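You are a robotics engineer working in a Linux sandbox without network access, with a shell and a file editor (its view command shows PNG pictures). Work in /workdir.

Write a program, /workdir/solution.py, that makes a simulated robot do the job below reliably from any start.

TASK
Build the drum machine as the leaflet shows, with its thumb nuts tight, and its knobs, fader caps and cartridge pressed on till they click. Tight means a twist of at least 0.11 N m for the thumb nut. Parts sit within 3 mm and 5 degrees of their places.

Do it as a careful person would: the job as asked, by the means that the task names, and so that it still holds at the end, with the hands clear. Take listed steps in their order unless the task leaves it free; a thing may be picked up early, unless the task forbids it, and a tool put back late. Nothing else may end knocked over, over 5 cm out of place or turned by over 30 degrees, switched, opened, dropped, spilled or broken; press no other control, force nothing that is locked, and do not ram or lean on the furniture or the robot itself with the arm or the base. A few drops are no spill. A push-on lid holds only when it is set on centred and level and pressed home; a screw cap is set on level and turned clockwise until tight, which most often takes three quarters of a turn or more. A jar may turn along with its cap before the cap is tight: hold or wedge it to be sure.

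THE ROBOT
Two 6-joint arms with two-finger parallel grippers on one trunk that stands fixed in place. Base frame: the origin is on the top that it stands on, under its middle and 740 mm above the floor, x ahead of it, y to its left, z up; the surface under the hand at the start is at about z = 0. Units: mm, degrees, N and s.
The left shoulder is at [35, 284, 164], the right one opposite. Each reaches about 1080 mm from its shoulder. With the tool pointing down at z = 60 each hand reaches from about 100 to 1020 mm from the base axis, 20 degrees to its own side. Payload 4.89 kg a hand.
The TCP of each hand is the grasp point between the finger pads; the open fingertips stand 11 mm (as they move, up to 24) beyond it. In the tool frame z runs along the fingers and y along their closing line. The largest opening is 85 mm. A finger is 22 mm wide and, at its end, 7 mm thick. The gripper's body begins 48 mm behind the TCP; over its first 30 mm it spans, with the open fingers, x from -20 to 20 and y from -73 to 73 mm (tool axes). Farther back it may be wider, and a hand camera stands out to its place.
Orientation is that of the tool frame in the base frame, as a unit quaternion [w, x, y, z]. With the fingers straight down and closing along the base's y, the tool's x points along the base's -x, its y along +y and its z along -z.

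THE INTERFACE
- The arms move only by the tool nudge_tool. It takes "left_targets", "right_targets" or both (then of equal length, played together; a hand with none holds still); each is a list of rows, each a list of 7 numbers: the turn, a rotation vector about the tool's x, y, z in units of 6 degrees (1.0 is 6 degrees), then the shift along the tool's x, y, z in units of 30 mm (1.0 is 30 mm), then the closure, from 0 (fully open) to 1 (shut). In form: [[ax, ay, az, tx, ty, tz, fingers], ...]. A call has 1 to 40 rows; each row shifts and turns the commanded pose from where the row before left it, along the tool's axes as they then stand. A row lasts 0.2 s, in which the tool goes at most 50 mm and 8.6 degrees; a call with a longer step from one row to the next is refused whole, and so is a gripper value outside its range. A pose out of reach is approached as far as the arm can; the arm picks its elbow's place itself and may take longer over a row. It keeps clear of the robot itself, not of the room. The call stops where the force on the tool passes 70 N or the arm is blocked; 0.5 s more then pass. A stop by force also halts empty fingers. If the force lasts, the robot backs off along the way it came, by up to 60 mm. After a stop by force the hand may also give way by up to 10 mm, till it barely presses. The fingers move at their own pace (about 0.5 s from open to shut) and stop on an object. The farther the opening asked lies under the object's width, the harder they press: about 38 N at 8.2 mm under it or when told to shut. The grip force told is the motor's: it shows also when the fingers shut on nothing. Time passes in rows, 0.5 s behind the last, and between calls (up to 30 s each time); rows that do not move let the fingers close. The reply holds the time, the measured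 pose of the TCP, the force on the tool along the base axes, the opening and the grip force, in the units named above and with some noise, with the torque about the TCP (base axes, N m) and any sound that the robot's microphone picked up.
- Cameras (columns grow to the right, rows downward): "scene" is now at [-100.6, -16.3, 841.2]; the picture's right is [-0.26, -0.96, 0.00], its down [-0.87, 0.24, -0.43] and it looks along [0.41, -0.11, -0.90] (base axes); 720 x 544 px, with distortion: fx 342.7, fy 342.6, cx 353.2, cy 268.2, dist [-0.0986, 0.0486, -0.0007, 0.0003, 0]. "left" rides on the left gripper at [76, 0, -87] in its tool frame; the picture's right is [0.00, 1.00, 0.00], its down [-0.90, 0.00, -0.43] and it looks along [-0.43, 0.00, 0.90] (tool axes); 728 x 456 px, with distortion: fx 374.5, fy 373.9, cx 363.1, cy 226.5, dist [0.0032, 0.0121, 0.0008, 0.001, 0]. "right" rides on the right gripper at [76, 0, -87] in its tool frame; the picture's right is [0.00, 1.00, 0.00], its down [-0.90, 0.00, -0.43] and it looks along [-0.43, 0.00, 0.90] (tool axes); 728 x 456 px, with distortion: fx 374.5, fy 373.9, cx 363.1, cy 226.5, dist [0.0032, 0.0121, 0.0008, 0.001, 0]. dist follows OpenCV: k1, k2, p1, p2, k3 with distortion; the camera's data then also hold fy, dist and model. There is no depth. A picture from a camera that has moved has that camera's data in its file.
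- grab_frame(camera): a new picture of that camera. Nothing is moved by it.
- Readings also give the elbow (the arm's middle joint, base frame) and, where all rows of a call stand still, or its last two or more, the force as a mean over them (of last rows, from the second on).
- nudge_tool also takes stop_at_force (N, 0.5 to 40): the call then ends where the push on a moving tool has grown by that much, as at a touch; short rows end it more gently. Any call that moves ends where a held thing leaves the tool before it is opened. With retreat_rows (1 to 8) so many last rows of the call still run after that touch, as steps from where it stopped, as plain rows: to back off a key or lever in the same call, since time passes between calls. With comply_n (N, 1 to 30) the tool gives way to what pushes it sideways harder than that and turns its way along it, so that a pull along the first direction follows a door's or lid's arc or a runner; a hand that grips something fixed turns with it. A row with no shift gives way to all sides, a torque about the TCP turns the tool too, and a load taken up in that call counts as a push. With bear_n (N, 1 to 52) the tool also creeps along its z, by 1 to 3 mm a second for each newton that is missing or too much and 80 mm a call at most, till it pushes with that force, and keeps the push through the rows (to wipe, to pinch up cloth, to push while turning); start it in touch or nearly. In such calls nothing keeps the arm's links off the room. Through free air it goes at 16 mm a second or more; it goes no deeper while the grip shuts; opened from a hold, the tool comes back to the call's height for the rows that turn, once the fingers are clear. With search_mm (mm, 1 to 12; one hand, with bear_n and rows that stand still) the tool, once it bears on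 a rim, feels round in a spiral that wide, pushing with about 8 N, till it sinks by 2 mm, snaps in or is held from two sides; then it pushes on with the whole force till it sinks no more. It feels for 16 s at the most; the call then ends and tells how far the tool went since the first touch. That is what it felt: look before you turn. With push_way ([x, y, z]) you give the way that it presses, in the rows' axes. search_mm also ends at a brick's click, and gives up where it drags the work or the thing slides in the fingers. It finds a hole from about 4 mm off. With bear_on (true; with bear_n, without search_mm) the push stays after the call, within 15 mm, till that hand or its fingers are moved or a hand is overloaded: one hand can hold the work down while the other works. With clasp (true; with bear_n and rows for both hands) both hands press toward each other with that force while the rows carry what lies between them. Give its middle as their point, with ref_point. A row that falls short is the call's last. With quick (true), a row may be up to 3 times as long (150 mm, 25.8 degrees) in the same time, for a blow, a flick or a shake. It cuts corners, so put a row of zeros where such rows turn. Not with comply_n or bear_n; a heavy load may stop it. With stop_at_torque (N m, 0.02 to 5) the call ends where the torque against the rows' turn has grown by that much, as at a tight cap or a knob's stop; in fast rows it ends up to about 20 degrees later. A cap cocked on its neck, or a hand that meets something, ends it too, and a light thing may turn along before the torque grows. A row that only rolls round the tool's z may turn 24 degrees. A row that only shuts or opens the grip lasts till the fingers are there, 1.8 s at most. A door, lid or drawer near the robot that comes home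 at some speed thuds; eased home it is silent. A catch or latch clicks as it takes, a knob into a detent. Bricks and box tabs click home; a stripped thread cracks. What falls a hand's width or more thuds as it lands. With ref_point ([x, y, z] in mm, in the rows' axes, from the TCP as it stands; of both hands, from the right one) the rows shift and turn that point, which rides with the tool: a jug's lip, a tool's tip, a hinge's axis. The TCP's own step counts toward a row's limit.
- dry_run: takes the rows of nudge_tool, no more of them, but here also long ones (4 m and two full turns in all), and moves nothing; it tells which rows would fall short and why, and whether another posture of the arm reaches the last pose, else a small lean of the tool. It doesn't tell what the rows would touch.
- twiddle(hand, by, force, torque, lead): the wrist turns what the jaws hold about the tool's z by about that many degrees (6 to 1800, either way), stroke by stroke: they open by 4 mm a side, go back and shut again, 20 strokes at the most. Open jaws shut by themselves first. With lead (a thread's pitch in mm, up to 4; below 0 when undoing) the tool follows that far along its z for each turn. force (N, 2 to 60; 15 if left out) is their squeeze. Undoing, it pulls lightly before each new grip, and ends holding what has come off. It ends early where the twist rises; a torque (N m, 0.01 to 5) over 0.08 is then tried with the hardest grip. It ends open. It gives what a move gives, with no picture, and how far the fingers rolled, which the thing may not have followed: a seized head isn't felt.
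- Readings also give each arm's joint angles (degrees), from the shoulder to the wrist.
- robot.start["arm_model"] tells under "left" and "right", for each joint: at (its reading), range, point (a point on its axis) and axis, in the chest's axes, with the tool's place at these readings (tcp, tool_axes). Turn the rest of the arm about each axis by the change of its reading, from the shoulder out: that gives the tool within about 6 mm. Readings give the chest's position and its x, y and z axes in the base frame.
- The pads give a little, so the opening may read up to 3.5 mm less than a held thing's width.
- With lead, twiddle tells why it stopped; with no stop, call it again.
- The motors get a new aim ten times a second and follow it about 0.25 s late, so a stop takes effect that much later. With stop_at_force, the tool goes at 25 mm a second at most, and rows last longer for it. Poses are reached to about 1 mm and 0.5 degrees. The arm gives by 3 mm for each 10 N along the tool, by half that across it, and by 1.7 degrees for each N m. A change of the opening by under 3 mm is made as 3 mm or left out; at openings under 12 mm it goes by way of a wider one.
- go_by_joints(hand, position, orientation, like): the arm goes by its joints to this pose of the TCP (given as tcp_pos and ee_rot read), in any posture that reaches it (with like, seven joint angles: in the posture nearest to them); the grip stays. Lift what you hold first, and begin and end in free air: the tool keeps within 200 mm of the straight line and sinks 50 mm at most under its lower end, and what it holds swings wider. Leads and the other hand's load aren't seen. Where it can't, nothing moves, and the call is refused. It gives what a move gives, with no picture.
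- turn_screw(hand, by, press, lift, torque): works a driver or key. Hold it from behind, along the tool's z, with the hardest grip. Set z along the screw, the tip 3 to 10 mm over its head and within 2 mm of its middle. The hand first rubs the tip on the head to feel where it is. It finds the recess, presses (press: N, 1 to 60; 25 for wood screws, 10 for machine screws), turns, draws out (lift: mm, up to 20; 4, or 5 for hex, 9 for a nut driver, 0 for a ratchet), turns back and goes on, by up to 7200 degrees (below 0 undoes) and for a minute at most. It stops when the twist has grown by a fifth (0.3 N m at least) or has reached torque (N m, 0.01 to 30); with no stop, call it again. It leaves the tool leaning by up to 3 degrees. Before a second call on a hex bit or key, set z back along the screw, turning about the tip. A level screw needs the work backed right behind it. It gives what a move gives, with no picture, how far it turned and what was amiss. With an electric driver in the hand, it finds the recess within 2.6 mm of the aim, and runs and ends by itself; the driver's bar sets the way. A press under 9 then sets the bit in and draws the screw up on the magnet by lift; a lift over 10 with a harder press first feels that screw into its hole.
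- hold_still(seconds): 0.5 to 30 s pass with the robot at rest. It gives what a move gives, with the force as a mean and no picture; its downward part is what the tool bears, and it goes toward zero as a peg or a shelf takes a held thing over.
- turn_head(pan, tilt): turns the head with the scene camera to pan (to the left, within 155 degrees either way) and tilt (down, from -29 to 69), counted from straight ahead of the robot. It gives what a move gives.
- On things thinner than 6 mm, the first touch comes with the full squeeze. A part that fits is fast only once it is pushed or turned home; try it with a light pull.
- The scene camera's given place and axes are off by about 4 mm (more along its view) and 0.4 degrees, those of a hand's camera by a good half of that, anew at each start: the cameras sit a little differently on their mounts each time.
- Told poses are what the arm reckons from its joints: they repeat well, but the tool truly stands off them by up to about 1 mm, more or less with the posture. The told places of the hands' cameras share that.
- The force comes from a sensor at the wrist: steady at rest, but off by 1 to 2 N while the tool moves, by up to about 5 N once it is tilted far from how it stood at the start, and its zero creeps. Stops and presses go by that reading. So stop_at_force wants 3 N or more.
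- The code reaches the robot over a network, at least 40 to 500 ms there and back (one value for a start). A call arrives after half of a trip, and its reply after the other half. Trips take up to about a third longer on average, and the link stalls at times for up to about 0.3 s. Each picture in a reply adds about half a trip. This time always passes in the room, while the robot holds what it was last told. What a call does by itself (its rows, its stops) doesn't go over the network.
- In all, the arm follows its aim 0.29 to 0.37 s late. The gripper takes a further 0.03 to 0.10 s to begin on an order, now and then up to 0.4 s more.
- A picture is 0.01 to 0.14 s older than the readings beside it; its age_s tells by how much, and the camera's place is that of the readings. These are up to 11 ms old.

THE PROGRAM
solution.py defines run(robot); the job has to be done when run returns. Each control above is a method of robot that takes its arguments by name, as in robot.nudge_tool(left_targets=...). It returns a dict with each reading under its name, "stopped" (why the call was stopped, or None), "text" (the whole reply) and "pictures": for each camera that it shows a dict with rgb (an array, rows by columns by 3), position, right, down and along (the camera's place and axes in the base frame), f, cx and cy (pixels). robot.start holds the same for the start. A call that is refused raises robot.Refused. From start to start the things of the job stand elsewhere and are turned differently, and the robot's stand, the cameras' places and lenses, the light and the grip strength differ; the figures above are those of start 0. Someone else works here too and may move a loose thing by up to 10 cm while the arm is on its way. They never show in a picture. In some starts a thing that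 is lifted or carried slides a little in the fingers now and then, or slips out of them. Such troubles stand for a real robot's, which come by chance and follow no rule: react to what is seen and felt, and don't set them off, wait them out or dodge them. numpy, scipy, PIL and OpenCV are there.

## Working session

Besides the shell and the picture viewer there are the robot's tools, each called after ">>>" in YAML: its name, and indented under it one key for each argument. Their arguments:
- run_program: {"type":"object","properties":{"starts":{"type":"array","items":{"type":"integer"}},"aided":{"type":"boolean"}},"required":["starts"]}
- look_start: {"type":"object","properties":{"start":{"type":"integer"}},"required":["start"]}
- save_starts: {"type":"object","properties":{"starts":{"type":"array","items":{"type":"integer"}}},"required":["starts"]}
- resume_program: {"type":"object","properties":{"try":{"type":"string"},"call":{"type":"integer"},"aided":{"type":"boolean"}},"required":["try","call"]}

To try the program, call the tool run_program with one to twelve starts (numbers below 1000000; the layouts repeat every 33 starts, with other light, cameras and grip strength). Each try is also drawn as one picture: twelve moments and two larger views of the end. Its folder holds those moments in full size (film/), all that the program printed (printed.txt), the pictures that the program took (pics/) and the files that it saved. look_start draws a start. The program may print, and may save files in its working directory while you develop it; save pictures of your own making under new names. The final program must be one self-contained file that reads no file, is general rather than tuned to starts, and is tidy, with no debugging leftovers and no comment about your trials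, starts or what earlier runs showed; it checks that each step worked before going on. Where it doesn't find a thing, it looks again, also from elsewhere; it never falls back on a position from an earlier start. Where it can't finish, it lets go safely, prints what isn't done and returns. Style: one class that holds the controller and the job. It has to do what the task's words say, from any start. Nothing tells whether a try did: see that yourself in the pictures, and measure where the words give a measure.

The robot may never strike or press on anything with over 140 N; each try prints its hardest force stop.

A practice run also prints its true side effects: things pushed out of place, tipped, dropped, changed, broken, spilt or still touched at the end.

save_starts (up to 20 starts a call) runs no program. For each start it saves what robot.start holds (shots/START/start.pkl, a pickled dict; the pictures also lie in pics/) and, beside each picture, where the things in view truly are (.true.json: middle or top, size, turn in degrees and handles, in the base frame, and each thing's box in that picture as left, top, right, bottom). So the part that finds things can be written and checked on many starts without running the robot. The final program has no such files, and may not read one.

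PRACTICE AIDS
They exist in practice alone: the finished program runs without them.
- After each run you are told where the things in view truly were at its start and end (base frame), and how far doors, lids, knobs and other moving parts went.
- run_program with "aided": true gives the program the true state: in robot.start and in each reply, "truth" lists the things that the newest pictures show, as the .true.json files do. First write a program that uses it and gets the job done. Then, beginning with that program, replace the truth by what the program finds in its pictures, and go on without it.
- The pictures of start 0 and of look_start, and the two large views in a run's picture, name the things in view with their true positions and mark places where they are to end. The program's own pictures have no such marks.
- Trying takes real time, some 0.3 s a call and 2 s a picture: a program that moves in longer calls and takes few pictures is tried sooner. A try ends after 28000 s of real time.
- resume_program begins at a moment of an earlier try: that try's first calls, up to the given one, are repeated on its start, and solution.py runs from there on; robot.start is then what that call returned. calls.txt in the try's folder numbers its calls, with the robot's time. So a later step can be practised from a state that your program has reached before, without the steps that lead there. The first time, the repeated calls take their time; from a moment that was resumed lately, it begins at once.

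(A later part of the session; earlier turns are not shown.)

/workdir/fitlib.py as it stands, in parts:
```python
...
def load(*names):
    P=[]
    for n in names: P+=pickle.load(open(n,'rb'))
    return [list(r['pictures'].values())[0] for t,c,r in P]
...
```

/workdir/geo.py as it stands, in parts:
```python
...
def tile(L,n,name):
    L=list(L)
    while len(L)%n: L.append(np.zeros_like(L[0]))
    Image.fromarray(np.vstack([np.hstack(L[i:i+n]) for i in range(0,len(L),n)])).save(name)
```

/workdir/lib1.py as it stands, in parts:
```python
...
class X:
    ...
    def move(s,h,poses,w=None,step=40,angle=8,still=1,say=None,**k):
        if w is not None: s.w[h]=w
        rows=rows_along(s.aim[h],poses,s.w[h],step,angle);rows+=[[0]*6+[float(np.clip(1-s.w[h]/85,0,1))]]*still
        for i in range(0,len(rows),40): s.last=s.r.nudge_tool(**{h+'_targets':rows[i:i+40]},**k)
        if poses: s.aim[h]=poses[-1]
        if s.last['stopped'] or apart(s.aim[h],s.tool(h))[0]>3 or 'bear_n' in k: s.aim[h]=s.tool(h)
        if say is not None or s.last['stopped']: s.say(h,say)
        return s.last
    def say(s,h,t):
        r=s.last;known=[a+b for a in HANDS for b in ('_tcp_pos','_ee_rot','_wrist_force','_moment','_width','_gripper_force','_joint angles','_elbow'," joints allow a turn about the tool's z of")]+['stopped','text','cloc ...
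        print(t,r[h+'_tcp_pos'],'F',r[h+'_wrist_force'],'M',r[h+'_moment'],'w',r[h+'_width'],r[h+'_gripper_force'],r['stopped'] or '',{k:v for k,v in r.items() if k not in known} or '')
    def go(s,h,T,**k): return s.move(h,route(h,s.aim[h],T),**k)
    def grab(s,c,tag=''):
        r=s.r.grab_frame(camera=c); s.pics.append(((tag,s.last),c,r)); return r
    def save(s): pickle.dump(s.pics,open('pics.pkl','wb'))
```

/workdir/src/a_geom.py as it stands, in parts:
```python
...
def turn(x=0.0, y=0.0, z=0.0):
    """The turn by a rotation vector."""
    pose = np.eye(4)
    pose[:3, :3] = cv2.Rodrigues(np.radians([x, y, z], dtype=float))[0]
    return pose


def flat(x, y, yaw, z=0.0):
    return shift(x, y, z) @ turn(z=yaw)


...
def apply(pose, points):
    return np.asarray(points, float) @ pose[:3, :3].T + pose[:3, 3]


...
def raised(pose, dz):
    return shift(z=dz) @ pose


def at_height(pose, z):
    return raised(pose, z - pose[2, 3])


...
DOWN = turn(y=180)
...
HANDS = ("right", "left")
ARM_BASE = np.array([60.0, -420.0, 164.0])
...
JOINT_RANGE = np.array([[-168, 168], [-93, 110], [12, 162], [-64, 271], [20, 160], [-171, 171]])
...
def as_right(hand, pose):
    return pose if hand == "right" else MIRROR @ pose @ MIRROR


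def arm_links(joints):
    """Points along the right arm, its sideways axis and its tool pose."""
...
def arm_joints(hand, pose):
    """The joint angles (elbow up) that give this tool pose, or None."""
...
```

```bash
cd /workdir && cat src/a_geom.py lib1.py > solution.py && cat >> solution.py <<'EOF'
def run(robot):
    x=X(robot); T={}
    for t in robot.start['truth']: T.setdefault(t['name'],[]).append(t)
    case=flat(313,-100,-90); h='left'
    # touch the table with shut and half-open fingers
    for w in (0,30,60):
        x.go(h,flat(350,50,0,60)@DOWN,w=w,still=3)
        x.move(h,[flat(350,50,0,10)@DOWN],step=2,still=0,stop_at_force=4,say='touch w%d'%w)
        x.last=robot.hold_still(seconds=.5); x.say(h,'  rest')
        x.move(h,[flat(350,50,0,60)@DOWN])
    for ci,c in enumerate(('red','yellow','green','blue')):
        for k,t in enumerate(T[c+' pad']):
            yaw=(t['yaw']+45)%90-45
            if t['centre'][0]<100: yaw=(t['yaw']+90)%90-90
            G=flat(t['centre'][0],t['centre'][1],yaw,41)@DOWN
            x.go(h,at_height(G,130),w=48)
            x.move(h,[G],step=25)
            x.move(h,[],w=0,still=3,say='grip')
            x.move(h,[at_height(G,130)])
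            P=case@flat(-92+44*ci,(-11,-55)[k],90,53.6)@DOWN
            x.go(h,at_height(P,130))
            x.move(h,[raised(P,12)],still=2)
            if ci==0: x.grab(h,'hover')
            x.move(h,[raised(P,-3)],step=2,still=0,stop_at_force=5,say='place')
            x.move(h,[],w=34,still=3)
            x.move(h,[at_height(P,130)])
    x.grab(h,'done'); x.save()
EOF
```

```text
(no output)
```

>>> run_program:
  starts: [3]
  aided: true

```text
start 3: the program ran to its end; ended at 162 s after 87 calls; force stops 0; side effects: none; picture: runs/008_start3/film.png
truly, at the start (base frame, mm): drum machine case middle [313.0, -100.0, 25.0], turned -90.0 degrees; red pad middle [83.0, 139.0, 15.0], turned -63.0 degrees; red pad middle [290.0, 144.0, 15.0], turned -115.0 degrees; yellow pad middle [291.0, 201.0, 15.0], turned -86.0 degrees; yellow pad middle [377.0, 152.0, 15.0], turned -50.0 degrees; green pad middle [148.0, 217.0, 15.0], turned 28.0 degrees; green pad middle [244.0, 312.0, 15.0], turned 70.0 degrees; blue pad middle [456.0, 300.0, 15.0], turned -104.0 degrees; blue pad middle [531.0, 155.0, 15.0], turned 169.0 degrees; top panel middle [267.0, -469.0, 18.0], turned -105.0 degrees; thumb nut middle [493.0, -53.0, 8.0], turned 119.0 degrees; thumb nut middle [577.0, 231.0, 8.0], turned 163.0 degrees; thumb nut middle [219.0, 174.0, 8.0], turned -37.0 degrees; thumb nut middle [154.0, 136.0, 8.0], turned 99.0 degrees; red knob middle [474.0, 111.0, 9.0], turned 49.0 degrees; yellow knob middle [180.0, -76.0, 9.0], turned 121.0 degrees
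truly, at the end (base frame, mm): drum machine case middle [313.0, -100.0, 25.0], turned -90.0 degrees; red pad middle [302.0, -8.0, 29.0], turned 0.0 degrees; red pad middle [258.0, -8.0, 29.0], turned -90.0 degrees; yellow pad middle [302.0, -52.0, 29.0], turned -90.0 degrees; yellow pad middle [258.0, -52.0, 29.0], turned -90.0 degrees; green pad middle [148.0, 217.0, 15.0], turned 28.0 degrees; green pad middle [244.0, 312.0, 15.0], turned 70.0 degrees; blue pad middle [302.0, -140.0, 29.0], turned -90.0 degrees; blue pad middle [258.0, -140.0, 29.0], turned -180.0 degrees; top panel middle [267.0, -469.0, 18.0], turned -105.0 degrees; thumb nut middle [493.0, -53.0, 8.0], turned 119.0 degrees; thumb nut middle [577.0, 231.0, 8.0], turned 163.0 degrees; thumb nut middle [219.0, 174.0, 8.0], turned -37.0 degrees; thumb nut middle [154.0, 136.0, 8.0], turned 99.0 degrees; red knob middle [474.0, 111.0, 9.0], turned 49.0 degrees; yellow knob middle [180.0, -76.0, 9.0], turned 121.0 degrees
left hand): the force on the tool changed by as much as was asked; the commanded pose now lies on the row's line, as far along as the tool got {'stopped in row 8 (left hand)': "the force on the tool changed by as much as was asked; the commanded pose now lies on the row's line, as far along as the tool got"}
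grip [376.7, 152.0, 41.6] F [-0.1, -0.2, 0.9] M [0.08, 0.04, 0.0] w 26.9 33.0  {'left_mean force': [-0.21, -0.31, 0.86], 'right_mean force': [0.07, 0.05, 0.21]}
place [257.4, -52.5, 55.4] F [0.9, -1.1, 0.8] M [0.18, 0.12, 0.0] w 26.9 32.8 stopped in row 8 (left hand): the force on the tool changed by as much as was asked; the commanded pose now lies on the row's line, as far along as the tool got {'stopped in row 8 (left hand)': "the force on the tool changed by as much as was asked; the commanded pose now lies on the row's line, as far along as the tool got"}
grip [147.6, 217.6, 57.8] F [-0.3, -1.0, 0.9] M [0.13, -0.05, 0.01] w 0.0 25.1  {'left_mean force': [-0.23, -1.32, 0.98], 'right_mean force': [0.0, 0.04, 0.13]}
place [300.9, -96.6, 50.7] F [-0.2, -1.1, 0.0] M [0.14, -0.03, 0.01] w 0.0 24.8  
grip [243.9, 311.3, 86.6] F [-0.4, -1.0, 0.0] M [0.13, -0.07, -0.02] w 0.0 25.4  {'left_mean force': [-0.55, -1.24, 0.03], 'right_mean force': [-0.02, 0.09, 0.15]}
place [257.9, -95.7, 51.4] F [-0.3, -1.5, 0.8] M [0.22, -0.04, 0.01] w 0.0 25.8  
grip [455.8, 300.4, 41.4] F [0.3, -1.4, 0.0] M [0.2, 0.03, 0.0] w 26.9 32.3  {'left_mean force': [0.31, -1.09, 0.2], 'right_mean force': [0.03, 0.12, 0.21]}
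place [302.0, -139.9, 57.5] F [-0.3, -1.3, 1.2] M [0.17, -0.03, 0.0] w 26.9 32.4 stopped in row 7 (left hand): the force on the tool changed by as much as was asked; the commanded pose now lies on the row's line, as far along as the tool got {'stopped in row 7 (left hand)': "the force on the tool changed by as much as was asked; the commanded pose now lies on the row's line, as far along as the tool got"}
grip [530.3, 155.0, 41.6] F [0.0, -1.4, 1.0] M [0.18, 0.05, -0.01] w 26.9 33.2  {'left_mean force': [-0.1, -1.57, 1.45], 'right_mean force': [0.05, 0.18, 0.23]}
place [257.4, -140.3, 55.4] F [0.9, -1.2, 1.1] M [0.15, 0.11, 0.0] w 26.9 32.9 stopped in row 7 (left hand): the force on the tool changed by as much as was asked; the commanded pose now lies on the row's line, as far along as the tool got {'stopped in row 7 (left hand)': "the force on the tool changed by as much as was asked; the commanded pose now lies on the row's line, as far along as the tool got"}
```

```bash
cd /workdir && cut -c1-130 runs/008_start3/printed.txt | head -14; sed -n 30,50p runs/008_start3/calls.txt | cut -c1-200
```

```text
touch w0 [349.7, 50.2, 58.1] F [0.2, -0.8, 1.1] M [0.11, 0.01, 0.0] w 0.0 22.5 stopped in row 3 (left hand): the force on the tool
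  rest [349.7, 50.2, 58.1] F [0.3, -0.6, 0.9] M [0.08, 0.01, 0.0] w 0.0 23.0  {'left_mean force': [0.59, -0.57, 0.95], 'right_mean
touch w30 [350.2, 49.6, 37.6] F [0.9, -0.6, 0.9] M [0.07, 0.08, 0.02] w 30.1 0.4 stopped in row 14 (left hand): the force on the t
  rest [350.1, 49.6, 37.6] F [0.7, -1.0, 1.1] M [0.13, 0.06, 0.02] w 30.1 0.0  {'left_mean force': [0.72, -0.72, 0.84], 'right_mea
touch w60 [350.5, 50.1, 32.9] F [0.2, -0.1, 0.6] M [0.03, 0.01, 0.0] w 60.2 0.0 stopped in row 16 (left hand): the force on the to
  rest [350.4, 50.1, 33.0] F [0.1, -0.2, 0.9] M [0.02, -0.02, 0.01] w 60.2 0.1  {'left_mean force': [0.12, -0.34, 0.84], 'right_me
grip [81.5, 138.1, 41.8] F [0.9, -0.5, 1.0] M [0.02, 0.03, 0.0] w 26.9 32.9  {'left_mean force': [0.69, -0.32, 0.87], 'right_mean 
place [302.1, -8.2, 55.9] F [1.0, -1.0, 0.6] M [0.08, -0.02, 0.01] w 26.9 33.1 stopped in row 8 (left hand): the force on the tool
grip [288.9, 144.0, 41.9] F [0.4, -0.3, 0.3] M [0.02, 0.09, 0.01] w 26.9 32.8  {'left_mean force': [0.37, -0.53, 0.5], 'right_mean
place [257.5, -7.7, 55.7] F [0.7, 0.1, 0.8] M [-0.03, 0.05, 0.01] w 26.9 32.5 stopped in row 8 (left hand): the force on the tool 
grip [292.2, 201.0, 41.1] F [0.4, -0.9, 0.4] M [0.1, 0.04, 0.01] w 26.9 33.1  {'left_mean force': [0.2, -1.26, 0.87], 'right_mean 
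place [302.4, -52.4, 55.0] F [0.5, -1.0, 1.1] M [0.12, -0.09, 0.02] w 26.9 32.9 stopped in row 8 (left hand): the force on the too
grip [376.7, 152.0, 41.6] F [-0.1, -0.2, 0.9] M [0.08, 0.04, 0.0] w 26.9 33.0  {'left_mean force': [-0.21, -0.31, 0.86], 'right_me
place [257.4, -52.5, 55.4] F [0.9, -1.1, 0.8] M [0.18, 0.12, 0.0] w 26.9 32.8 stopped in row 8 (left hand): the force on the tool 
30 52.6 s nudge_tool
31 54.1 s nudge_tool
32 55.5 s nudge_tool
33 58.0 s nudge_tool
34 59.8 s nudge_tool
35 61.4 s nudge_tool
36 63.0 s nudge_tool
37 65.5 s nudge_tool
38 67.0 s nudge_tool
39 69.5 s nudge_tool
40 71.1 s nudge_tool
41 72.5 s nudge_tool
42 74.6 s nudge_tool
43 76.5 s nudge_tool
44 78.0 s nudge_tool
45 79.6 s nudge_tool
46 82.1 s nudge_tool
47 83.7 s nudge_tool
48 85.9 s nudge_tool
49 87.4 s nudge_tool
50 88.8 s nudge_tool
```

View /workdir/runs/008_start3/film.png

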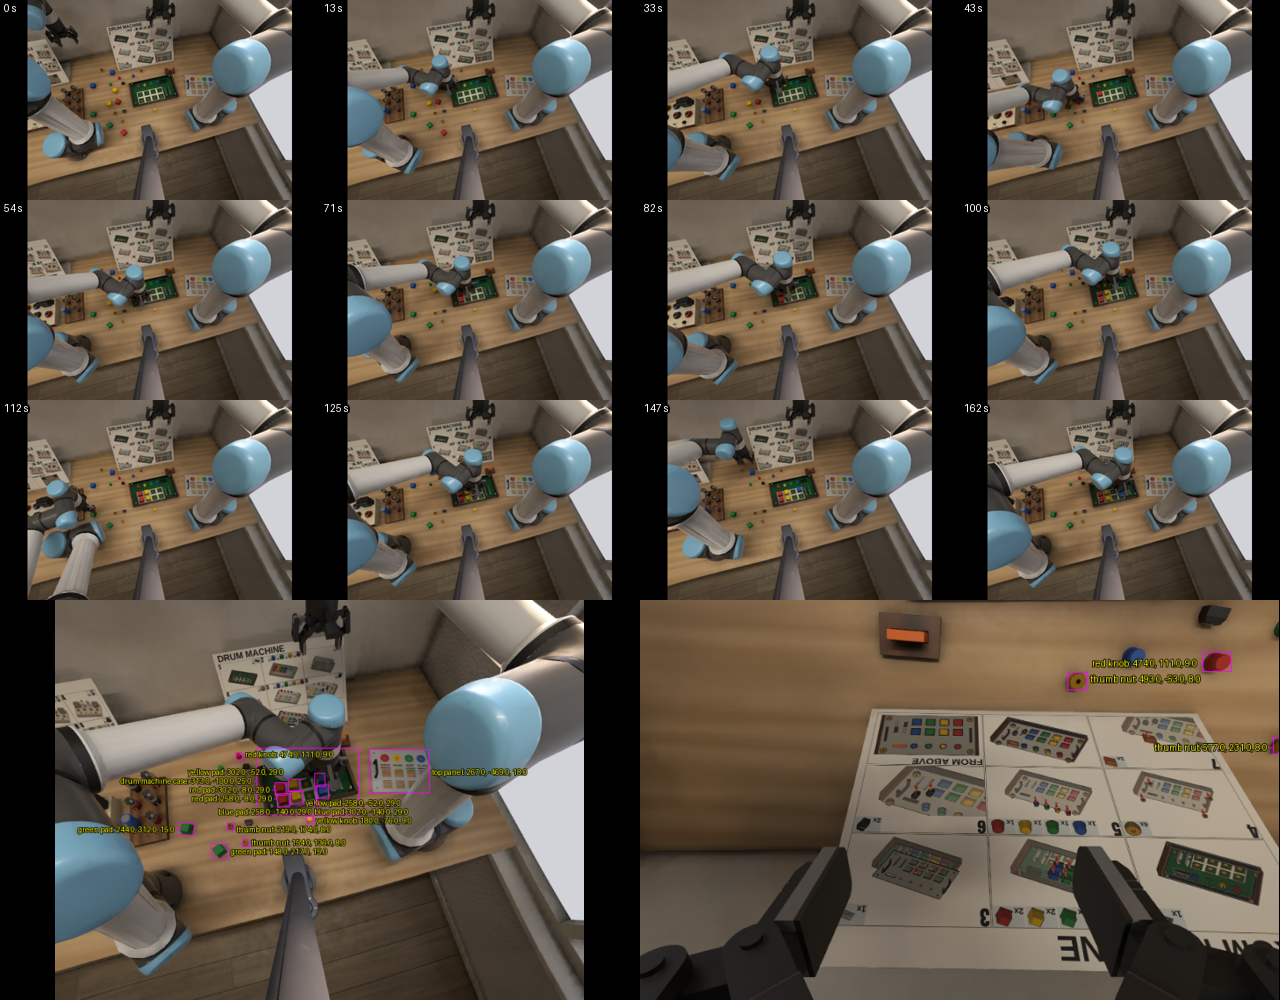

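```bash
cd /workdir
python3 - <<'EOF'
import re
s=open('/workdir/lib1.py').read()
s=s.replace("""r['stopped'] or '',{k:v for k,v in r.items() if k not in known} or '')""","""(r['stopped'] or '')[:60],{k:v for k,v in r.items() if k not in known and not k.startswith('stopped in') and 'mean force' not in k} or '',r.get(h+'_mean force',''))""")
open('/workdir/lib1.py','w').write(s)
EOF
cat src/a_geom.py lib1.py > solution.py && cat >> solution.py <<'EOF'
def run(robot):
    x=X(robot); case=flat(313,-100,-90); h='right'
    L=as_right('left',arm_links([-35,-25,115,90,90,-35]).tool); print(L[:3,3])
    x.move('left',[at_height(x.aim['left'],250)]); x.go('left',L,say='park')
    for k,(a,b,yaw) in enumerate(((148,217,28+90),(244,312,70))):
        G=flat(a,b,yaw,41)@DOWN
        x.go(h,at_height(G,150),w=48)
        x.move(h,[G],step=25)
        x.move(h,[],w=0,still=3,say='grip')
        x.move(h,[at_height(G,150)])
        P=case@flat(-4+(1.5,0)[k],(-11,-55+1.5)[k],180,55)@DOWN
        x.go(h,at_height(P,150))
        x.move(h,[raised(P,12)],still=2)
        x.grab(h,'hover')
        x.move(h,[raised(P,-3)],step=2,still=0,stop_at_force=5,say='place')
        x.move(h,[],w=34,still=3)
        x.move(h,[at_height(P,150)])
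    x.grab(h,'done')
    panel=flat(267,-469,-105)
    G=panel@flat(-131,0,90,32)@DOWN
    x.go(h,at_height(G,150),w=40); x.grab(h,'above')
    x.move(h,[G],step=20,still=3,say='at bar')
    x.move(h,[],w=0,still=5,say='grip')
    for dz in (5,15,40,80):
        x.move(h,[raised(G,dz)],step=5,still=4,say='lift%d'%dz)
    x.grab(h,'lifted'); x.grab('scene','lifted'); x.save()
EOF
```

```text
(no output)
```

>>> resume_program:
  try: "008_start3"
  call: 87
  aided: true

```text
start 3: the program ran to its end; ended at 225 s after 33 calls; force stops 0; side effects: dm panel is still touched; picture: runs/009_start3/film.png
truly, at the start (base frame, mm): drum machine case middle [313.0, -100.0, 25.0], turned -90.0 degrees; red pad middle [83.0, 139.0, 15.0], turned -63.0 degrees; red pad middle [290.0, 144.0, 15.0], turned -115.0 degrees; yellow pad middle [291.0, 201.0, 15.0], turned -86.0 degrees; yellow pad middle [377.0, 152.0, 15.0], turned -50.0 degrees; green pad middle [148.0, 217.0, 15.0], turned 28.0 degrees; green pad middle [244.0, 312.0, 15.0], turned 70.0 degrees; blue pad middle [456.0, 300.0, 15.0], turned -104.0 degrees; blue pad middle [531.0, 155.0, 15.0], turned 169.0 degrees; top panel middle [267.0, -469.0, 18.0], turned -105.0 degrees; thumb nut middle [493.0, -53.0, 8.0], turned 119.0 degrees; thumb nut middle [577.0, 231.0, 8.0], turned 163.0 degrees; thumb nut middle [219.0, 174.0, 8.0], turned -37.0 degrees; thumb nut middle [154.0, 136.0, 8.0], turned 99.0 degrees; red knob middle [474.0, 111.0, 9.0], turned 49.0 degrees; yellow knob middle [180.0, -76.0, 9.0], turned 121.0 degrees
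truly, at the end (base frame, mm): drum machine case middle [313.0, -100.0, 25.0], turned -90.0 degrees; red pad middle [302.0, -8.0, 29.0], turned 0.0 degrees; red pad middle [258.0, -8.0, 29.0], turned -90.0 degrees; yellow pad middle [302.0, -52.0, 29.0], turned -90.0 degrees; yellow pad middle [258.0, -52.0, 29.0], turned -90.0 degrees; green pad middle [148.0, 217.0, 15.0], turned 28.0 degrees; green pad middle [244.0, 312.0, 15.0], turned 70.0 degrees; blue pad middle [302.0, -140.0, 29.0], turned -90.0 degrees; blue pad middle [258.0, -140.0, 29.0], turned -180.0 degrees; top panel middle [269.0, -460.0, 59.0], turned -105.0 degrees; thumb nut middle [493.0, -53.0, 8.0], turned 119.0 degrees; thumb nut middle [577.0, 231.0, 8.0], turned 163.0 degrees; thumb nut middle [219.0, 174.0, 8.0], turned -37.0 degrees; thumb nut middle [154.0, 136.0, 8.0], turned 99.0 degrees; red knob middle [474.0, 111.0, 9.0], turned 49.0 degrees; yellow knob middle [180.0, -76.0, 9.0], turned 121.0 degrees
[392.75188771 489.41158523 307.18080949]
park [395.7, 488.1, 308.3] F [0.6, -1.2, -0.4] M [0.18, 0.07, 0.0] w 33.6 0.0   
grip [204.9, 197.1, 168.8] F [0.1, 0.0, 0.4] M [0.01, 0.0, -0.01] w 0.0 18.2   [-0.02, 0.14, 0.29]
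place [301.9, -96.7, 52.0] F [-0.5, 0.1, 0.6] M [-0.03, -0.08, 0.0] w 0.0 17.8   
grip [269.2, 271.5, 150.3] F [0.1, 0.2, 0.2] M [-0.04, 0.02, -0.01] w 0.0 19.0   [0.11, 0.04, 0.23]
place [261.1, -96.0, 52.6] F [0.1, 0.0, 0.6] M [0.0, 0.0, -0.01] w 0.0 19.0   
at bar [302.4, -342.3, 33.1] F [0.2, 0.0, 0.5] M [0.01, 0.0, 0.0] w 40.0 0.0   [0.42, -0.06, 0.1]
grip [302.4, -342.3, 33.2] F [-0.3, 0.4, 0.4] M [-0.06, -0.09, -0.04] w 7.7 32.9   [-0.22, 0.16, 0.59]
lift5 [302.8, -342.5, 37.7] F [-0.3, 0.1, -1.9] M [0.03, -0.04, -0.07] w 7.7 33.0   [-0.4, 0.08, -2.05]
lift15 [302.8, -342.7, 48.0] F [-0.1, -0.4, -2.5] M [0.06, -0.01, -0.06] w 7.7 32.2   [-0.24, -0.03, -2.28]
lift40 [302.8, -342.6, 73.3] F [0.4, 0.3, -2.0] M [0.01, 0.04, -0.04] w 7.7 33.3   [0.07, 0.08, -2.03]
lift80 [302.6, -342.7, 112.4] F [-0.2, 0.2, -2.2] M [0.01, -0.12, -0.04] w 7.7 33.3   [-0.1, -0.01, -2.07]
```

```bash
cd /workdir && python3 -c "
from geo import *
P=pickle.load(open('runs/009_start3/pics.pkl','rb'))
L=[r['pictures'][c]['rgb'] for t,c,r in P]
L[-1]=cv2.resize(L[-1][120:348,300:664],(728,456))
tile([cv2.resize(l,None,fx=.75,fy=.75,interpolation=cv2.INTER_AREA) for l in L[2:]],2,'view/a.png')
for t in P[-1][2]['truth']:
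    if 'panel' in t['name']: print(t)
"
```

```text
{'name': 'top panel', 'centre': [269.0, -460.0, 59.0], 'size': [290.0, 170.0, 35.0], 'yaw': -105.0, 'tilt': 17, 'foot_top_z': [0.0, 118.0]}
```

View /workdir/view/a.png

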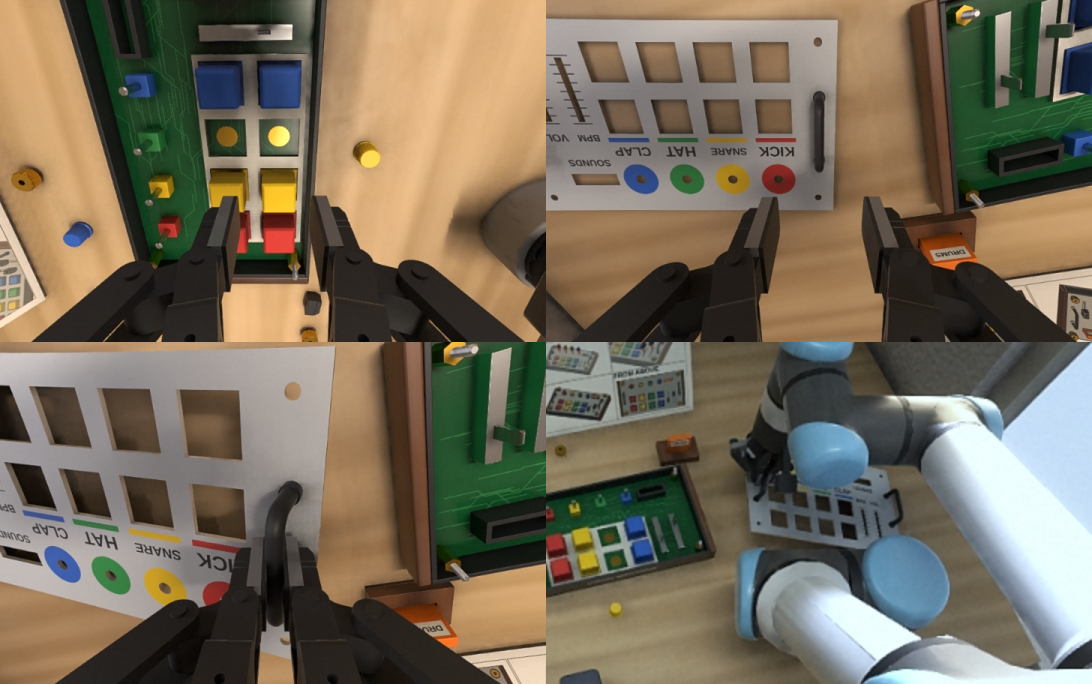

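```bash
cd /workdir && cat src/a_geom.py lib1.py > solution.py && cat >> solution.py <<'EOF'
def run(robot):
    x=X(robot); h='right'
    L=as_right('left',arm_links([-35,-25,115,90,90,-35]).tool)
    x.move('left',[at_height(x.aim['left'],250)]); x.go('left',L)
    panel=flat(267,-469,-105)
    def pt():
        r=x.grab(h,'p')
        t=[t for t in r['truth'] if 'panel' in t['name']][0]; print('   ',t['centre'],t['yaw'],t['tilt'],t['foot_top_z'])
        return flat(t['centre'][0],t['centre'][1],t['yaw'])
    for name,rel,w in (('L',flat(-131,22,90,30),30),('L2',flat(-131,-24,90,30),30),('legs',flat(-131,0,180,25),80)):
        G=panel@rel@DOWN
        x.go(h,at_height(G,120),w=w)
        x.move(h,[G],step=20,still=3)
        x.move(h,[],w=0,still=5,say=name+' grip')
        for dz in (15,40,80):
            x.move(h,[raised(G,dz)],step=5,still=4,say='lift%d'%dz)
        pt()
        x.last=robot.hold_still(seconds=10); x.say(h,'10s'); pt()
        x.move(h,[G],step=5,still=2); x.move(h,[],w=w,still=3); x.move(h,[at_height(G,120)])
        panel=pt()
    x.save()
EOF
```

```text
(no output)
```

>>> resume_program:
  try: "008_start3"
  call: 87
  aided: true

```text
start 3: the program ran to its end; ended at 271 s after 41 calls; force stops 0; side effects: none; picture: runs/010_start3/film.png
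truly, at the start (base frame, mm): drum machine case middle [313.0, -100.0, 25.0], turned -90.0 degrees; red pad middle [83.0, 139.0, 15.0], turned -63.0 degrees; red pad middle [290.0, 144.0, 15.0], turned -115.0 degrees; yellow pad middle [291.0, 201.0, 15.0], turned -86.0 degrees; yellow pad middle [377.0, 152.0, 15.0], turned -50.0 degrees; green pad middle [148.0, 217.0, 15.0], turned 28.0 degrees; green pad middle [244.0, 312.0, 15.0], turned 70.0 degrees; blue pad middle [456.0, 300.0, 15.0], turned -104.0 degrees; blue pad middle [531.0, 155.0, 15.0], turned 169.0 degrees; top panel middle [267.0, -469.0, 18.0], turned -105.0 degrees; thumb nut middle [493.0, -53.0, 8.0], turned 119.0 degrees; thumb nut middle [577.0, 231.0, 8.0], turned 163.0 degrees; thumb nut middle [219.0, 174.0, 8.0], turned -37.0 degrees; thumb nut middle [154.0, 136.0, 8.0], turned 99.0 degrees; red knob middle [474.0, 111.0, 9.0], turned 49.0 degrees; yellow knob middle [180.0, -76.0, 9.0], turned 121.0 degrees
truly, at the end (base frame, mm): drum machine case middle [313.0, -100.0, 25.0], turned -90.0 degrees; red pad middle [302.0, -8.0, 29.0], turned 0.0 degrees; red pad middle [258.0, -8.0, 29.0], turned -90.0 degrees; yellow pad middle [302.0, -52.0, 29.0], turned -90.0 degrees; yellow pad middle [258.0, -52.0, 29.0], turned -90.0 degrees; green pad middle [148.0, 217.0, 15.0], turned 28.0 degrees; green pad middle [244.0, 312.0, 15.0], turned 70.0 degrees; blue pad middle [302.0, -140.0, 29.0], turned -90.0 degrees; blue pad middle [258.0, -140.0, 29.0], turned -180.0 degrees; top panel middle [350.0, -504.0, 18.0], turned -106.0 degrees; thumb nut middle [493.0, -53.0, 8.0], turned 119.0 degrees; thumb nut middle [577.0, 231.0, 8.0], turned 163.0 degrees; thumb nut middle [219.0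, 174.0, 8.0], turned -37.0 degrees; thumb nut middle [154.0, 136.0, 8.0], turned 99.0 degrees; red knob middle [474.0, 111.0, 9.0], turned 49.0 degrees; yellow knob middle [180.0, -76.0, 9.0], turned 121.0 degrees
L grip [321.8, -347.6, 31.3] F [-0.6, 0.2, 4.5] M [-0.05, -0.05, -0.03] w 8.0 32.8   [-0.6, 0.17, 3.82]
lift15 [321.4, -347.3, 45.0] F [0.0, 0.2, -2.7] M [0.38, -0.2, -0.02] w 8.0 32.6   [-0.25, 0.44, -3.42]
lift40 [321.8, -346.8, 70.5] F [0.1, 0.2, -3.3] M [0.4, -0.17, -0.01] w 8.0 32.6   [-0.18, 0.19, -3.23]
lift80 [322.0, -347.2, 109.3] F [-0.1, 0.4, -3.4] M [0.38, -0.19, -0.02] w 8.0 32.6   [-0.14, 0.25, -3.3]
    [266.0, -467.0, 93.0] -106.0 1 [73.0, 114.0]
10s [322.0, -347.2, 109.3] F [0.0, 0.3, -3.4] M [0.39, -0.19, -0.01] w 8.0 32.8   [-0.05, 0.27, -3.3]
    [266.0, -467.0, 93.0] -106.0 1 [73.0, 114.0]
    [266.0, -468.0, 18.0] -106.0 0 [0.0, 36.0]
L2 grip [278.9, -335.3, 45.1] F [-0.2, -0.1, 0.3] M [0.0, -0.03, 0.0] w 0.0 25.9   [-0.12, 0.16, 0.53]
lift15 [278.9, -335.4, 45.1] F [0.2, 0.1, 0.6] M [-0.02, 0.03, 0.0] w 0.0 26.0   [0.01, 0.11, 0.5]
lift40 [278.7, -335.4, 70.0] F [-0.3, -0.1, 0.1] M [0.01, -0.05, -0.03] w 0.0 26.6   [-0.26, -0.03, 0.03]
lift80 [278.6, -335.2, 109.6] F [-0.2, 0.4, 0.0] M [-0.05, -0.02, -0.02] w 0.0 26.6   [-0.23, 0.39, -0.01]
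    [350.0, -504.0, 18.0] -106.0 0 [0.0, 36.0]
10s [278.6, -335.2, 109.6] F [0.0, 0.2, -0.1] M [-0.03, -0.02, -0.02] w 0.0 26.3   [-0.09, 0.46, -0.08]
    [350.0, -504.0, 18.0] -106.0 0 [0.0, 36.0]
    [350.0, -504.0, 18.0] -106.0 0 [0.0, 36.0]
legs grip [386.4, -377.7, 25.5] F [0.1, 0.3, 0.6] M [-0.03, 0.17, -0.07] w 63.7 31.9   [-0.23, 0.17, 0.99]
lift15 [385.4, -377.4, 40.2] F [-0.5, 0.4, -2.0] M [0.0, 0.08, -0.04] w 63.7 32.1   [-0.27, 0.12, -1.85]
lift40 [386.1, -378.0, 64.8] F [-0.8, -0.1, -2.2] M [0.07, 0.06, -0.05] w 63.7 32.0   [-0.59, -0.11, -2.06]
lift80 [385.3, -377.5, 105.1] F [0.0, 0.2, -2.0] M [0.01, 0.12, 0.02] w 63.7 32.1   [-0.07, -0.1, -2.16]
    [351.0, -502.0, 59.0] -105.0 17 [0.0, 118.0]
10s [385.3, -377.4, 105.1] F [0.4, 0.2, -1.8] M [0.02, 0.17, 0.0] w 63.7 32.2   [0.09, 0.07, -2.07]
    [351.0, -502.0, 59.0] -105.0 17 [0.0, 118.0]
    [350.0, -504.0, 18.0] -106.0 0 [0.0, 36.0]
```

```bash
cd /workdir
cat m2.py m3.py | cut -c1-330; python3 - <<'EOF'
import json,collections
c=collections.Counter()
for k in range(33):
    for t in json.load(open(f'shots/{k}/pics/000_scene.true.json'))['things']: c[t['name'].split()[-1],t['tilt']]+=1
print(c)
EOF
```

```text
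from fitlib import *
A=load('runs/004_start3/pics.pkl','runs/005_start3/pics.pkl')
pics=[A[i] for i in (10,11,12,13,14,15,16,17,32,33,34,35,41,42,43,44,45,46,47)]
def m(d,eye):
    L=[]
    for i in range(4):
        x=-92+44*i
        for y in (-10,-54): L+=[circ(x,y,d['zp'],d['rd']),rect(x,y,d['zg'],d['hw'],d['hw'])]
    L+=[rect(-26,-32,d['zg'],d['gx'],d['gy'],8)]
    return np.vstack(L)
d,po,fx,ims=bundle(pics,m,dict(zp=10,rd=9,zg=14,hw=16.6,gx=87.5,gy=43.5),[311,-99,-90])
def m2(e,eye):
    L=[m(d,eye)]
    for i in range(4):
        x=-92+44*i
        L+=[rect(x,e['yp'],e['zpot'],e['hp'],e['hp'],3),circ(x,e['yp'],e['zs'],e['rs'],8),cyl_sides(x,e['yp'],28,42,e['rs2'],eye)]
    for a in (-1,1):
        for b in (-1,1): L+=[cyl_sides(e['x0']+a*e['sx'],e['y0']+b*e['sy'],34,44,e['rst'],eye)]
    L+=[rect(e['f1'],e['fy'],e['fz'],e['fhx'],e['fhy']),rect(e['f2'],e['fy'],e['fz'],e['fhx'],e['fhy'])]
    L+=[rect(e['f1'],e['l1'],e['lz'],e['lhx'],e['lhy'],2),rect(e['f2'],e['l2'],e['lz'],e['lhx'],e['lhy'],2)]
    L+=[rect(e['cx'],e['cy'],e['cz'],e['chx'],e['chy']),rect(e['cx'],e['cy'],e['cz'],e['cHx'],e['cHy'])]
    return np.vstack(L)
e,po,fx,ims=bundle(pics,m2,dict(yp=51,zpot=21,hp=8,zs=45,rs=3,rs2=3,x0=0,y0=0,sx=130,sy=70,rst=2.5,f1=75,f2=103,fy=-32,fz=20,fhx=5,fhy=32,l1=-44,l2=-20,lz=44,lhx=1,lhy=4,cx=84,cy=51,cz=23,chx=21,chy=5,cHx=24,cHy=8),po,fx,reaches=(4,3,2,2),zoom=2)
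tile([ims[9][::-1,::-1][:,:],ims[12][::-1,::-1]],1,'view/a.png')
from fitlib import *
A=load('runs/004_start3/pics.pkl','runs/005_start3/pics.pkl')
fx=np.array([-0.09,0.24,-1.63,-0.02,-0.27,0.31])
pics=[A[i] for i in (17,18,19,51,52,53,54,56,57,58)]
def m(d,eye):
    L=[];z=d['z']
    for i in range(4):
        x=-92+44*i
        for y in (-11,-55): L+=[rect(x,y,z,d['h'],d['h'])]
        L+=[circ(x,50,z,d['rd']),circ(x,50,z,d['rh'],8),rect(x,d['by'],z,d['bx'],d['bh'],3)]
    for a in (-1,1):
        for b in (-1,1): L+=[circ(a*130,b*70,z,d['rs'],8)]
    L+=[rect(0,0,z,d['px'],d['py'],10),rect(84,50,z,d['cx'],d['cy']),rect(75,d['fy'],z,d['fx'],d['fh']),rect(103,d['fy'],z,d['fx'],d['fh'])]
    for a in (-1,1):
        x=a*d['hx'];v=np.array([eye[0]-x,eye[2]-d['hz']]);v/=np.linalg.norm(v)
        for k in (-1,1): L+=[seg((x-k*v[1]*d['hr'],-20,d['hz']+k*v[0]*d['hr']),(x-k*v[1]*d['hr'],20,d['hz']+k*v[0]*d['hr']),6)]
        for b in (-1,1): L+=[cyl_sides(x,b*d['hy'],9,22,d['hr'],eye)]
    return np.vstack(L)
d,po,fx,ims=bundle(pics,m,dict(z=2,h=15,rd=16,rh=4.5,by=10,bx=18,bh=2,rs=3.2,px=145,py=85,cx=21,cy=6,fy=-32,fx=2.5,fh=25,hx=130,hz=31,hr=4,hy=28),[266,-469,-105],fx,False)
tile([ims[i][::-1,::-1] for i in (2,4,7,8)],2,'view/a.png')
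def crop(p,P,r=60,g=.7):
    c=Cam(p);u,v=c.proj(P).astype(int);im=np.pad(c.rgb,((r,r),(r,r),(0,0)))[v:v+2*r,u:u+2*r][::-1,::-1]
    return cv2.resize((255*(im/255.)**g).astype(np.uint8),(360,360),interpolation=cv2.INTER_CUBIC)
tile([crop(A[59],[377,152,15],80),crop(A[61],[377,152,15],80),crop(A[63],[219,174,8],45),crop(A[64],[219,174,8],45),crop(A[66],[438,180,8],45),crop(A[67],[438,180,8],45),crop(A[69],[420,95,8],45),crop(A[70],[420,95,8],45)],4,'view/b.png')
Counter({('pad', 0): 262, ('nut', 0): 128, ('knob', 0): 73, ('case', 0): 33, ('panel', 0): 32})
```

```bash
cd /workdir && python3 -c "
from geo import *
L=[]
for k in (1,5,8,12,14,19,22,27,30):
    st=pickle.load(open(f'shots/{k}/start.pkl','rb'))
    L.append(cv2.resize(st['pictures']['scene']['rgb'][60:440,100:620],None,fx=.8,fy=.8,interpolation=cv2.INTER_AREA))
tile(L,3,'view/a.png')"
```

```text
(no output)
```

View /workdir/view/a.png

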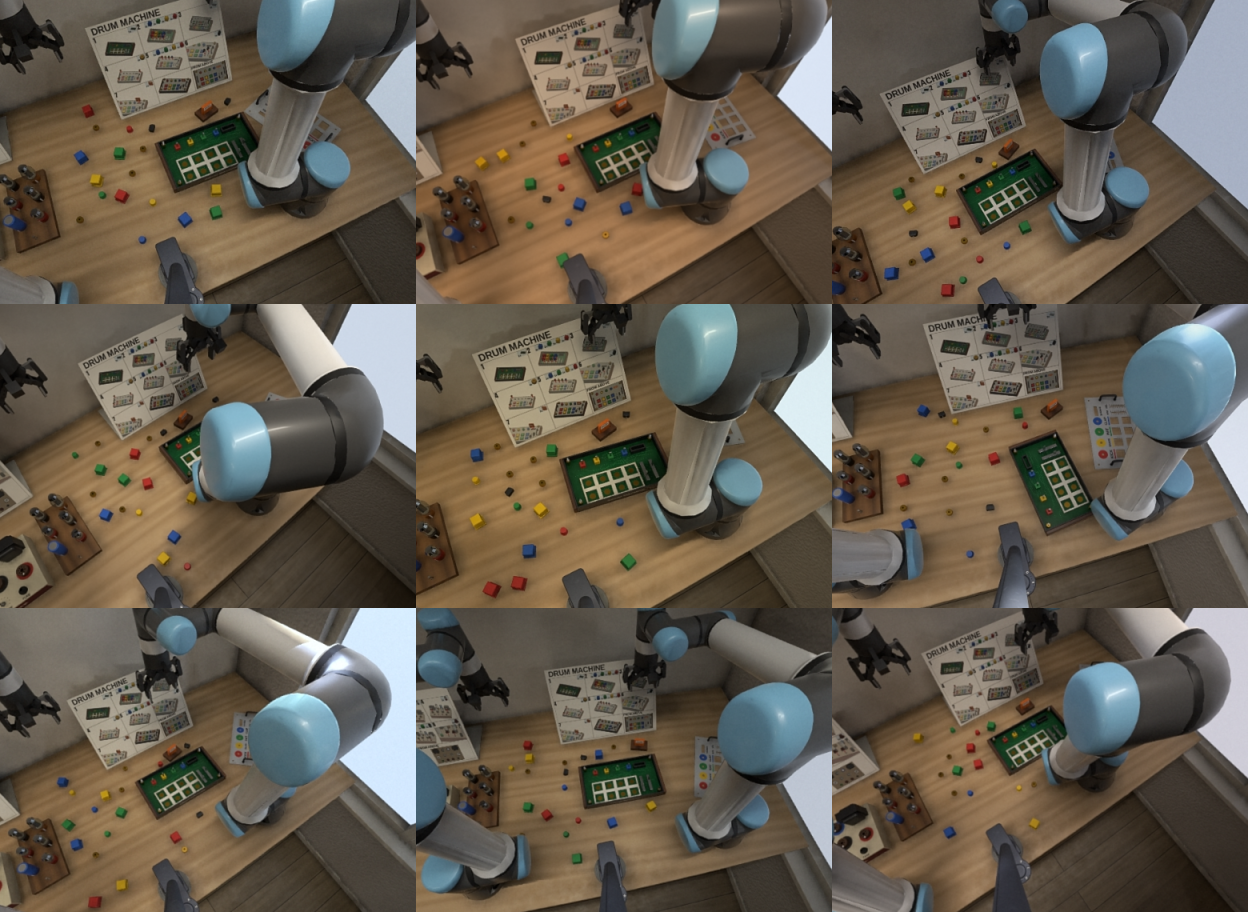

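```bash
cd /workdir && cat > src/b_body.py <<'EOF'


# ---------------------------------------------------------------- the robot's own bulk, as capsules

MAST = np.array([[30, 0, 0, -234, 0, 800, 15], [0, 0, 0, 0, 0, 25, 45]], float)
HAND_CAPSULES = np.array([[0, 0, -90, 0, 0, -150, 60], [0, 0, -170, 0, 0, -260, 48], [0, -60, -53, 0, 60, -53, 28],
                          [0, -42, 0, 0, 42, 0, 23], [91, -10, -98, 91, 10, -98, 14]], float)


def capsules(hand, joints):
    """The arm from the hand down to its base: rows of one end, the other end and the radius."""
    arm = arm_links(joints)
    out = np.empty((12, 7))
    out[:5, :6] = apply(arm.tool, HAND_CAPSULES[:, :6].reshape(-1, 3)).reshape(-1, 6)
    out[:5, 6] = HAND_CAPSULES[:, 6]
    out[5:] = [[*arm.centre, *(arm.centre - 96 * arm.link), 66],
               [*(arm.wrist - 30 * arm.side), *(arm.wrist + 134 * arm.side), 50],
               [*arm.bend, *arm.wrist, 50],
               [*arm.bend, *(arm.bend + 125 * arm.side), 82],
               [*(ARM_BASE + 138 * arm.side), *(arm.bend + 138 * arm.side), 80],
               [*ARM_BASE, *(ARM_BASE + 150 * arm.side), 62],
               [*ARM_BASE[:2], 0, *ARM_BASE, 86]]
    return out if hand == "right" else out * [1, -1, 1, 1, -1, 1, 1]


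def gap(first, second):
    """The least distance between two sets of capsules."""
    along = np.linspace(0, 1, 9)[:, None, None, None]
    offsets = first[:, None, :3] + along * (first[:, None, 3:6] - first[:, None, :3]) - second[:, :3]
    axes = second[:, 3:6] - second[:, :3]
    share = np.clip((offsets * axes).sum(-1) / (axes * axes).sum(-1), 0, 1)
    return (np.linalg.norm(offsets - share[..., None] * axes, axis=-1) - first[:, 6:] - second[:, 6]).min()


def own_clearance(hand, pose):
    """The room between the arm and the rest of its own side at this pose; below zero where it cannot go."""
    joints = arm_joints(hand, pose)
    if joints is None or (joints < JOINT_RANGE[:, 0]).any() or (joints > JOINT_RANGE[:, 1]).any():
        return -1000.0
    body = capsules("right", joints)
    return min(gap(body[:7], body[9:]), gap(body[:10], MAST))


def body_at(hand, poses):
    return np.vstack([capsules(hand, arm_joints(hand, pose)) for pose in poses])
EOF
cat > t1.py <<'EOF'
for f in ('a_geom','b_body'): exec(open(f'src/{f}.py').read())
import json,time
def best(h,x,y,z,yaws,tilts=(0,)):
    return max(min(own_clearance(h,flat(x,y,a,z+dz)@DOWN@turn(y=t)) for dz in (0,70)) for a in yaws for t in tilts)
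t0=time.time()
for k in range(33):
    T=json.load(open(f'shots/{k}/pics/000_scene.true.json'))['things']
    c=T[0];C=flat(*c['centre'][:2],c['yaw']);s=''
    for X,Y in ((-130,70),(-130,-70),(130,70),(130,-70),(-92,-55),(40,-55),(103,-20)):
        p=apply(C,[X,Y,0]);yaws=np.arange(0,360,30) if abs(X)==130 else c['yaw']+np.arange(0,360,90)
        s+=' %4d/%-4d'%tuple(np.clip([best(h,p[0],p[1],60,yaws) for h in HANDS],-99,99))
    n=0;far=0
    for t in T[1:]:
        if 'panel' in t['name']: pp=t;continue
        r=best('right',*t['centre'][:2],35,np.arange(0,360,90))
        if r<5: n+=1
    print(k,c['centre'][:2],c['yaw'],s,'notR',n,pp['centre'][:2],pp['yaw'])
print(time.time()-t0)
EOF
python3 t1.py
```

```text
0 [235.0, -182.0] -23.0    92/82      5/81     99/99     52/99     10/99     25/99     70/99   notR 0 [350.0, -507.0] 125.0
1 [299.0, -229.0] -91.0    99/99     99/99     66/99    -22/77     86/99     12/99     10/98   notR 0 [301.0, -537.0] 24.0
2 [324.0, -157.0] -89.0    99/99     99/99     99/99     11/99     99/99     61/99     52/99   notR 1 [315.0, -534.0] -41.0
3 [313.0, -100.0] -90.0    99/99     99/99     99/99     30/99     99/99     89/99     71/99   notR 0 [267.0, -469.0] -105.0
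4 [313.0, -250.0] -90.0    99/99     96/99     76/94    -13/70     78/99     12/99     15/92   notR 2 [297.0, -555.0] 164.0
5 [321.0, -299.0] -91.0    99/99     70/99     79/-99   -29/48     55/99      2/93     14/73   notR 2 [318.0, -654.0] -7.0
6 [315.0, -116.0] -88.0    99/99     99/99     99/99     24/99     99/99     80/99     66/99   notR 1 [270.0, -494.0] -117.0
7 [325.0, -243.0] -93.0    99/99     99/99     80/96    -10/76     92/99     21/99     21/97   notR 1 [421.0, -595.0] -68.0
8 [313.0, -200.0] -90.0    99/99     99/99     83/99     -6/92     99/99     33/99     28/99   notR 0 [300.0, -553.0] 155.0
9 [324.0, -215.0] -91.0    99/99     99/99     87/99     -5/88     99/99     32/99     29/99   notR 0 [302.0, -562.0] -150.0
10 [263.0, -150.0] -90.0    99/99     99/99     62/99    -11/99     99/99     37/99     19/99   notR 1 [277.0, -515.0] 77.0
11 [313.0, -300.0] -90.0    99/99     64/99     74/-99   -39/46     49/99     -1/91     10/70   notR 2 [277.0, -515.0] 77.0
12 [313.0, -421.0] -93.0    97/99      8/99     90/-99     0/-99     3/97     -8/-99    20/-99  notR 1 [189.0, -784.0] -155.0
13 [306.0, -269.0] -92.0    99/99     84/99     66/82    -30/60     66/99      2/99      6/82   notR 0 [110.0, -708.0] -90.0
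14 [305.0, -236.0] -99.0    99/99     99/99     55/92    -36/77     94/99     13/99      5/95   notR 0 [377.0, -619.0] 162.0
15 [319.0, -270.0] -92.0    99/99     89/99     76/83    -13/62     72/99      8/99     14/85   notR 1 [208.0, -643.0] -143.0
16 [269.0, -122.0] -86.0    99/99     99/99     84/99      2/99     99/99     56/99     39/99   notR 2 [301.0, -478.0] -100.0
17 [313.0, -100.0] -90.0    99/99     99/99     99/99     30/99     99/99     89/99     71/99   notR 0 [352.0, -436.0] -15.0
18 [333.0, -294.0] -90.0    99/99     77/99     89/-99    -7/53     63/99     10/97     23/77   notR 1 [261.0, -665.0] -166.0
19 [194.0, -162.0] 8.0    56/17    -33/99     99/99     89/99     -9/99     39/99     93/99   notR 0 [322.0, -427.0] -12.0
20 [313.0, -200.0] -90.0    99/99     99/99     83/99     -6/92     99/99     33/99     28/99   notR 1 [262.0, -564.0] 92.0
21 [316.0, -173.0] -90.0    99/99     99/99     92/99      1/99     99/99     48/99     39/99   notR 1 [307.0, -515.0] 87.0
22 [318.0, -215.0] -90.0    99/99     99/99     84/99     -7/87     99/99     28/99     27/99   notR 0 [337.0, -585.0] -42.0
23 [316.0, -265.0] -94.0    99/99     94/99     70/84    -20/64     76/99      8/99     10/86   notR 1 [266.0, -690.0] -85.0
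24 [322.0, -125.0] -89.0    99/99     99/99     99/99     23/99     99/99     78/99     64/99   notR 0 [336.0, -491.0] -121.0
25 [307.0, -220.0] -85.0    99/99     99/99     85/99     -8/82     88/99     20/99     24/99   notR 1 [328.0, -622.0] 23.0
26 [322.0, -200.0] -91.0    99/99     99/99     88/99     -3/94     99/99     38/99     33/99   notR 1 [290.0, -571.0] 24.0
27 [313.0, -100.0] -90.0    99/99     99/99     99/99     30/99     99/99     89/99     71/99   notR 0 [304.0, -492.0] -21.0
28 [316.0, -143.0] -87.0    99/99     99/99     99/99     14/99     99/99     64/99     55/99   notR 0 [348.0, -454.0] 180.0
29 [323.0, -212.0] -94.0    99/99     99/99     81/99     -7/90     99/99     33/99     27/99   notR 0 [399.0, -599.0] -9.0
30 [313.0, -300.0] -90.0    99/99     64/99     74/-99   -39/46     49/99     -1/91     10/70   notR 1 [378.0, -713.0] -35.0
31 [328.0, -193.0] -92.0    99/99     99/99     92/99      0/98     99/99     45/99     38/99   notR 1 [304.0, -574.0] 177.0
32 [313.0, -250.0] -90.0    99/99     96/99     76/94    -13/70     78/99     12/99     15/92   notR 1 [366.0, -631.0] -120.0
3.530203104019165
```

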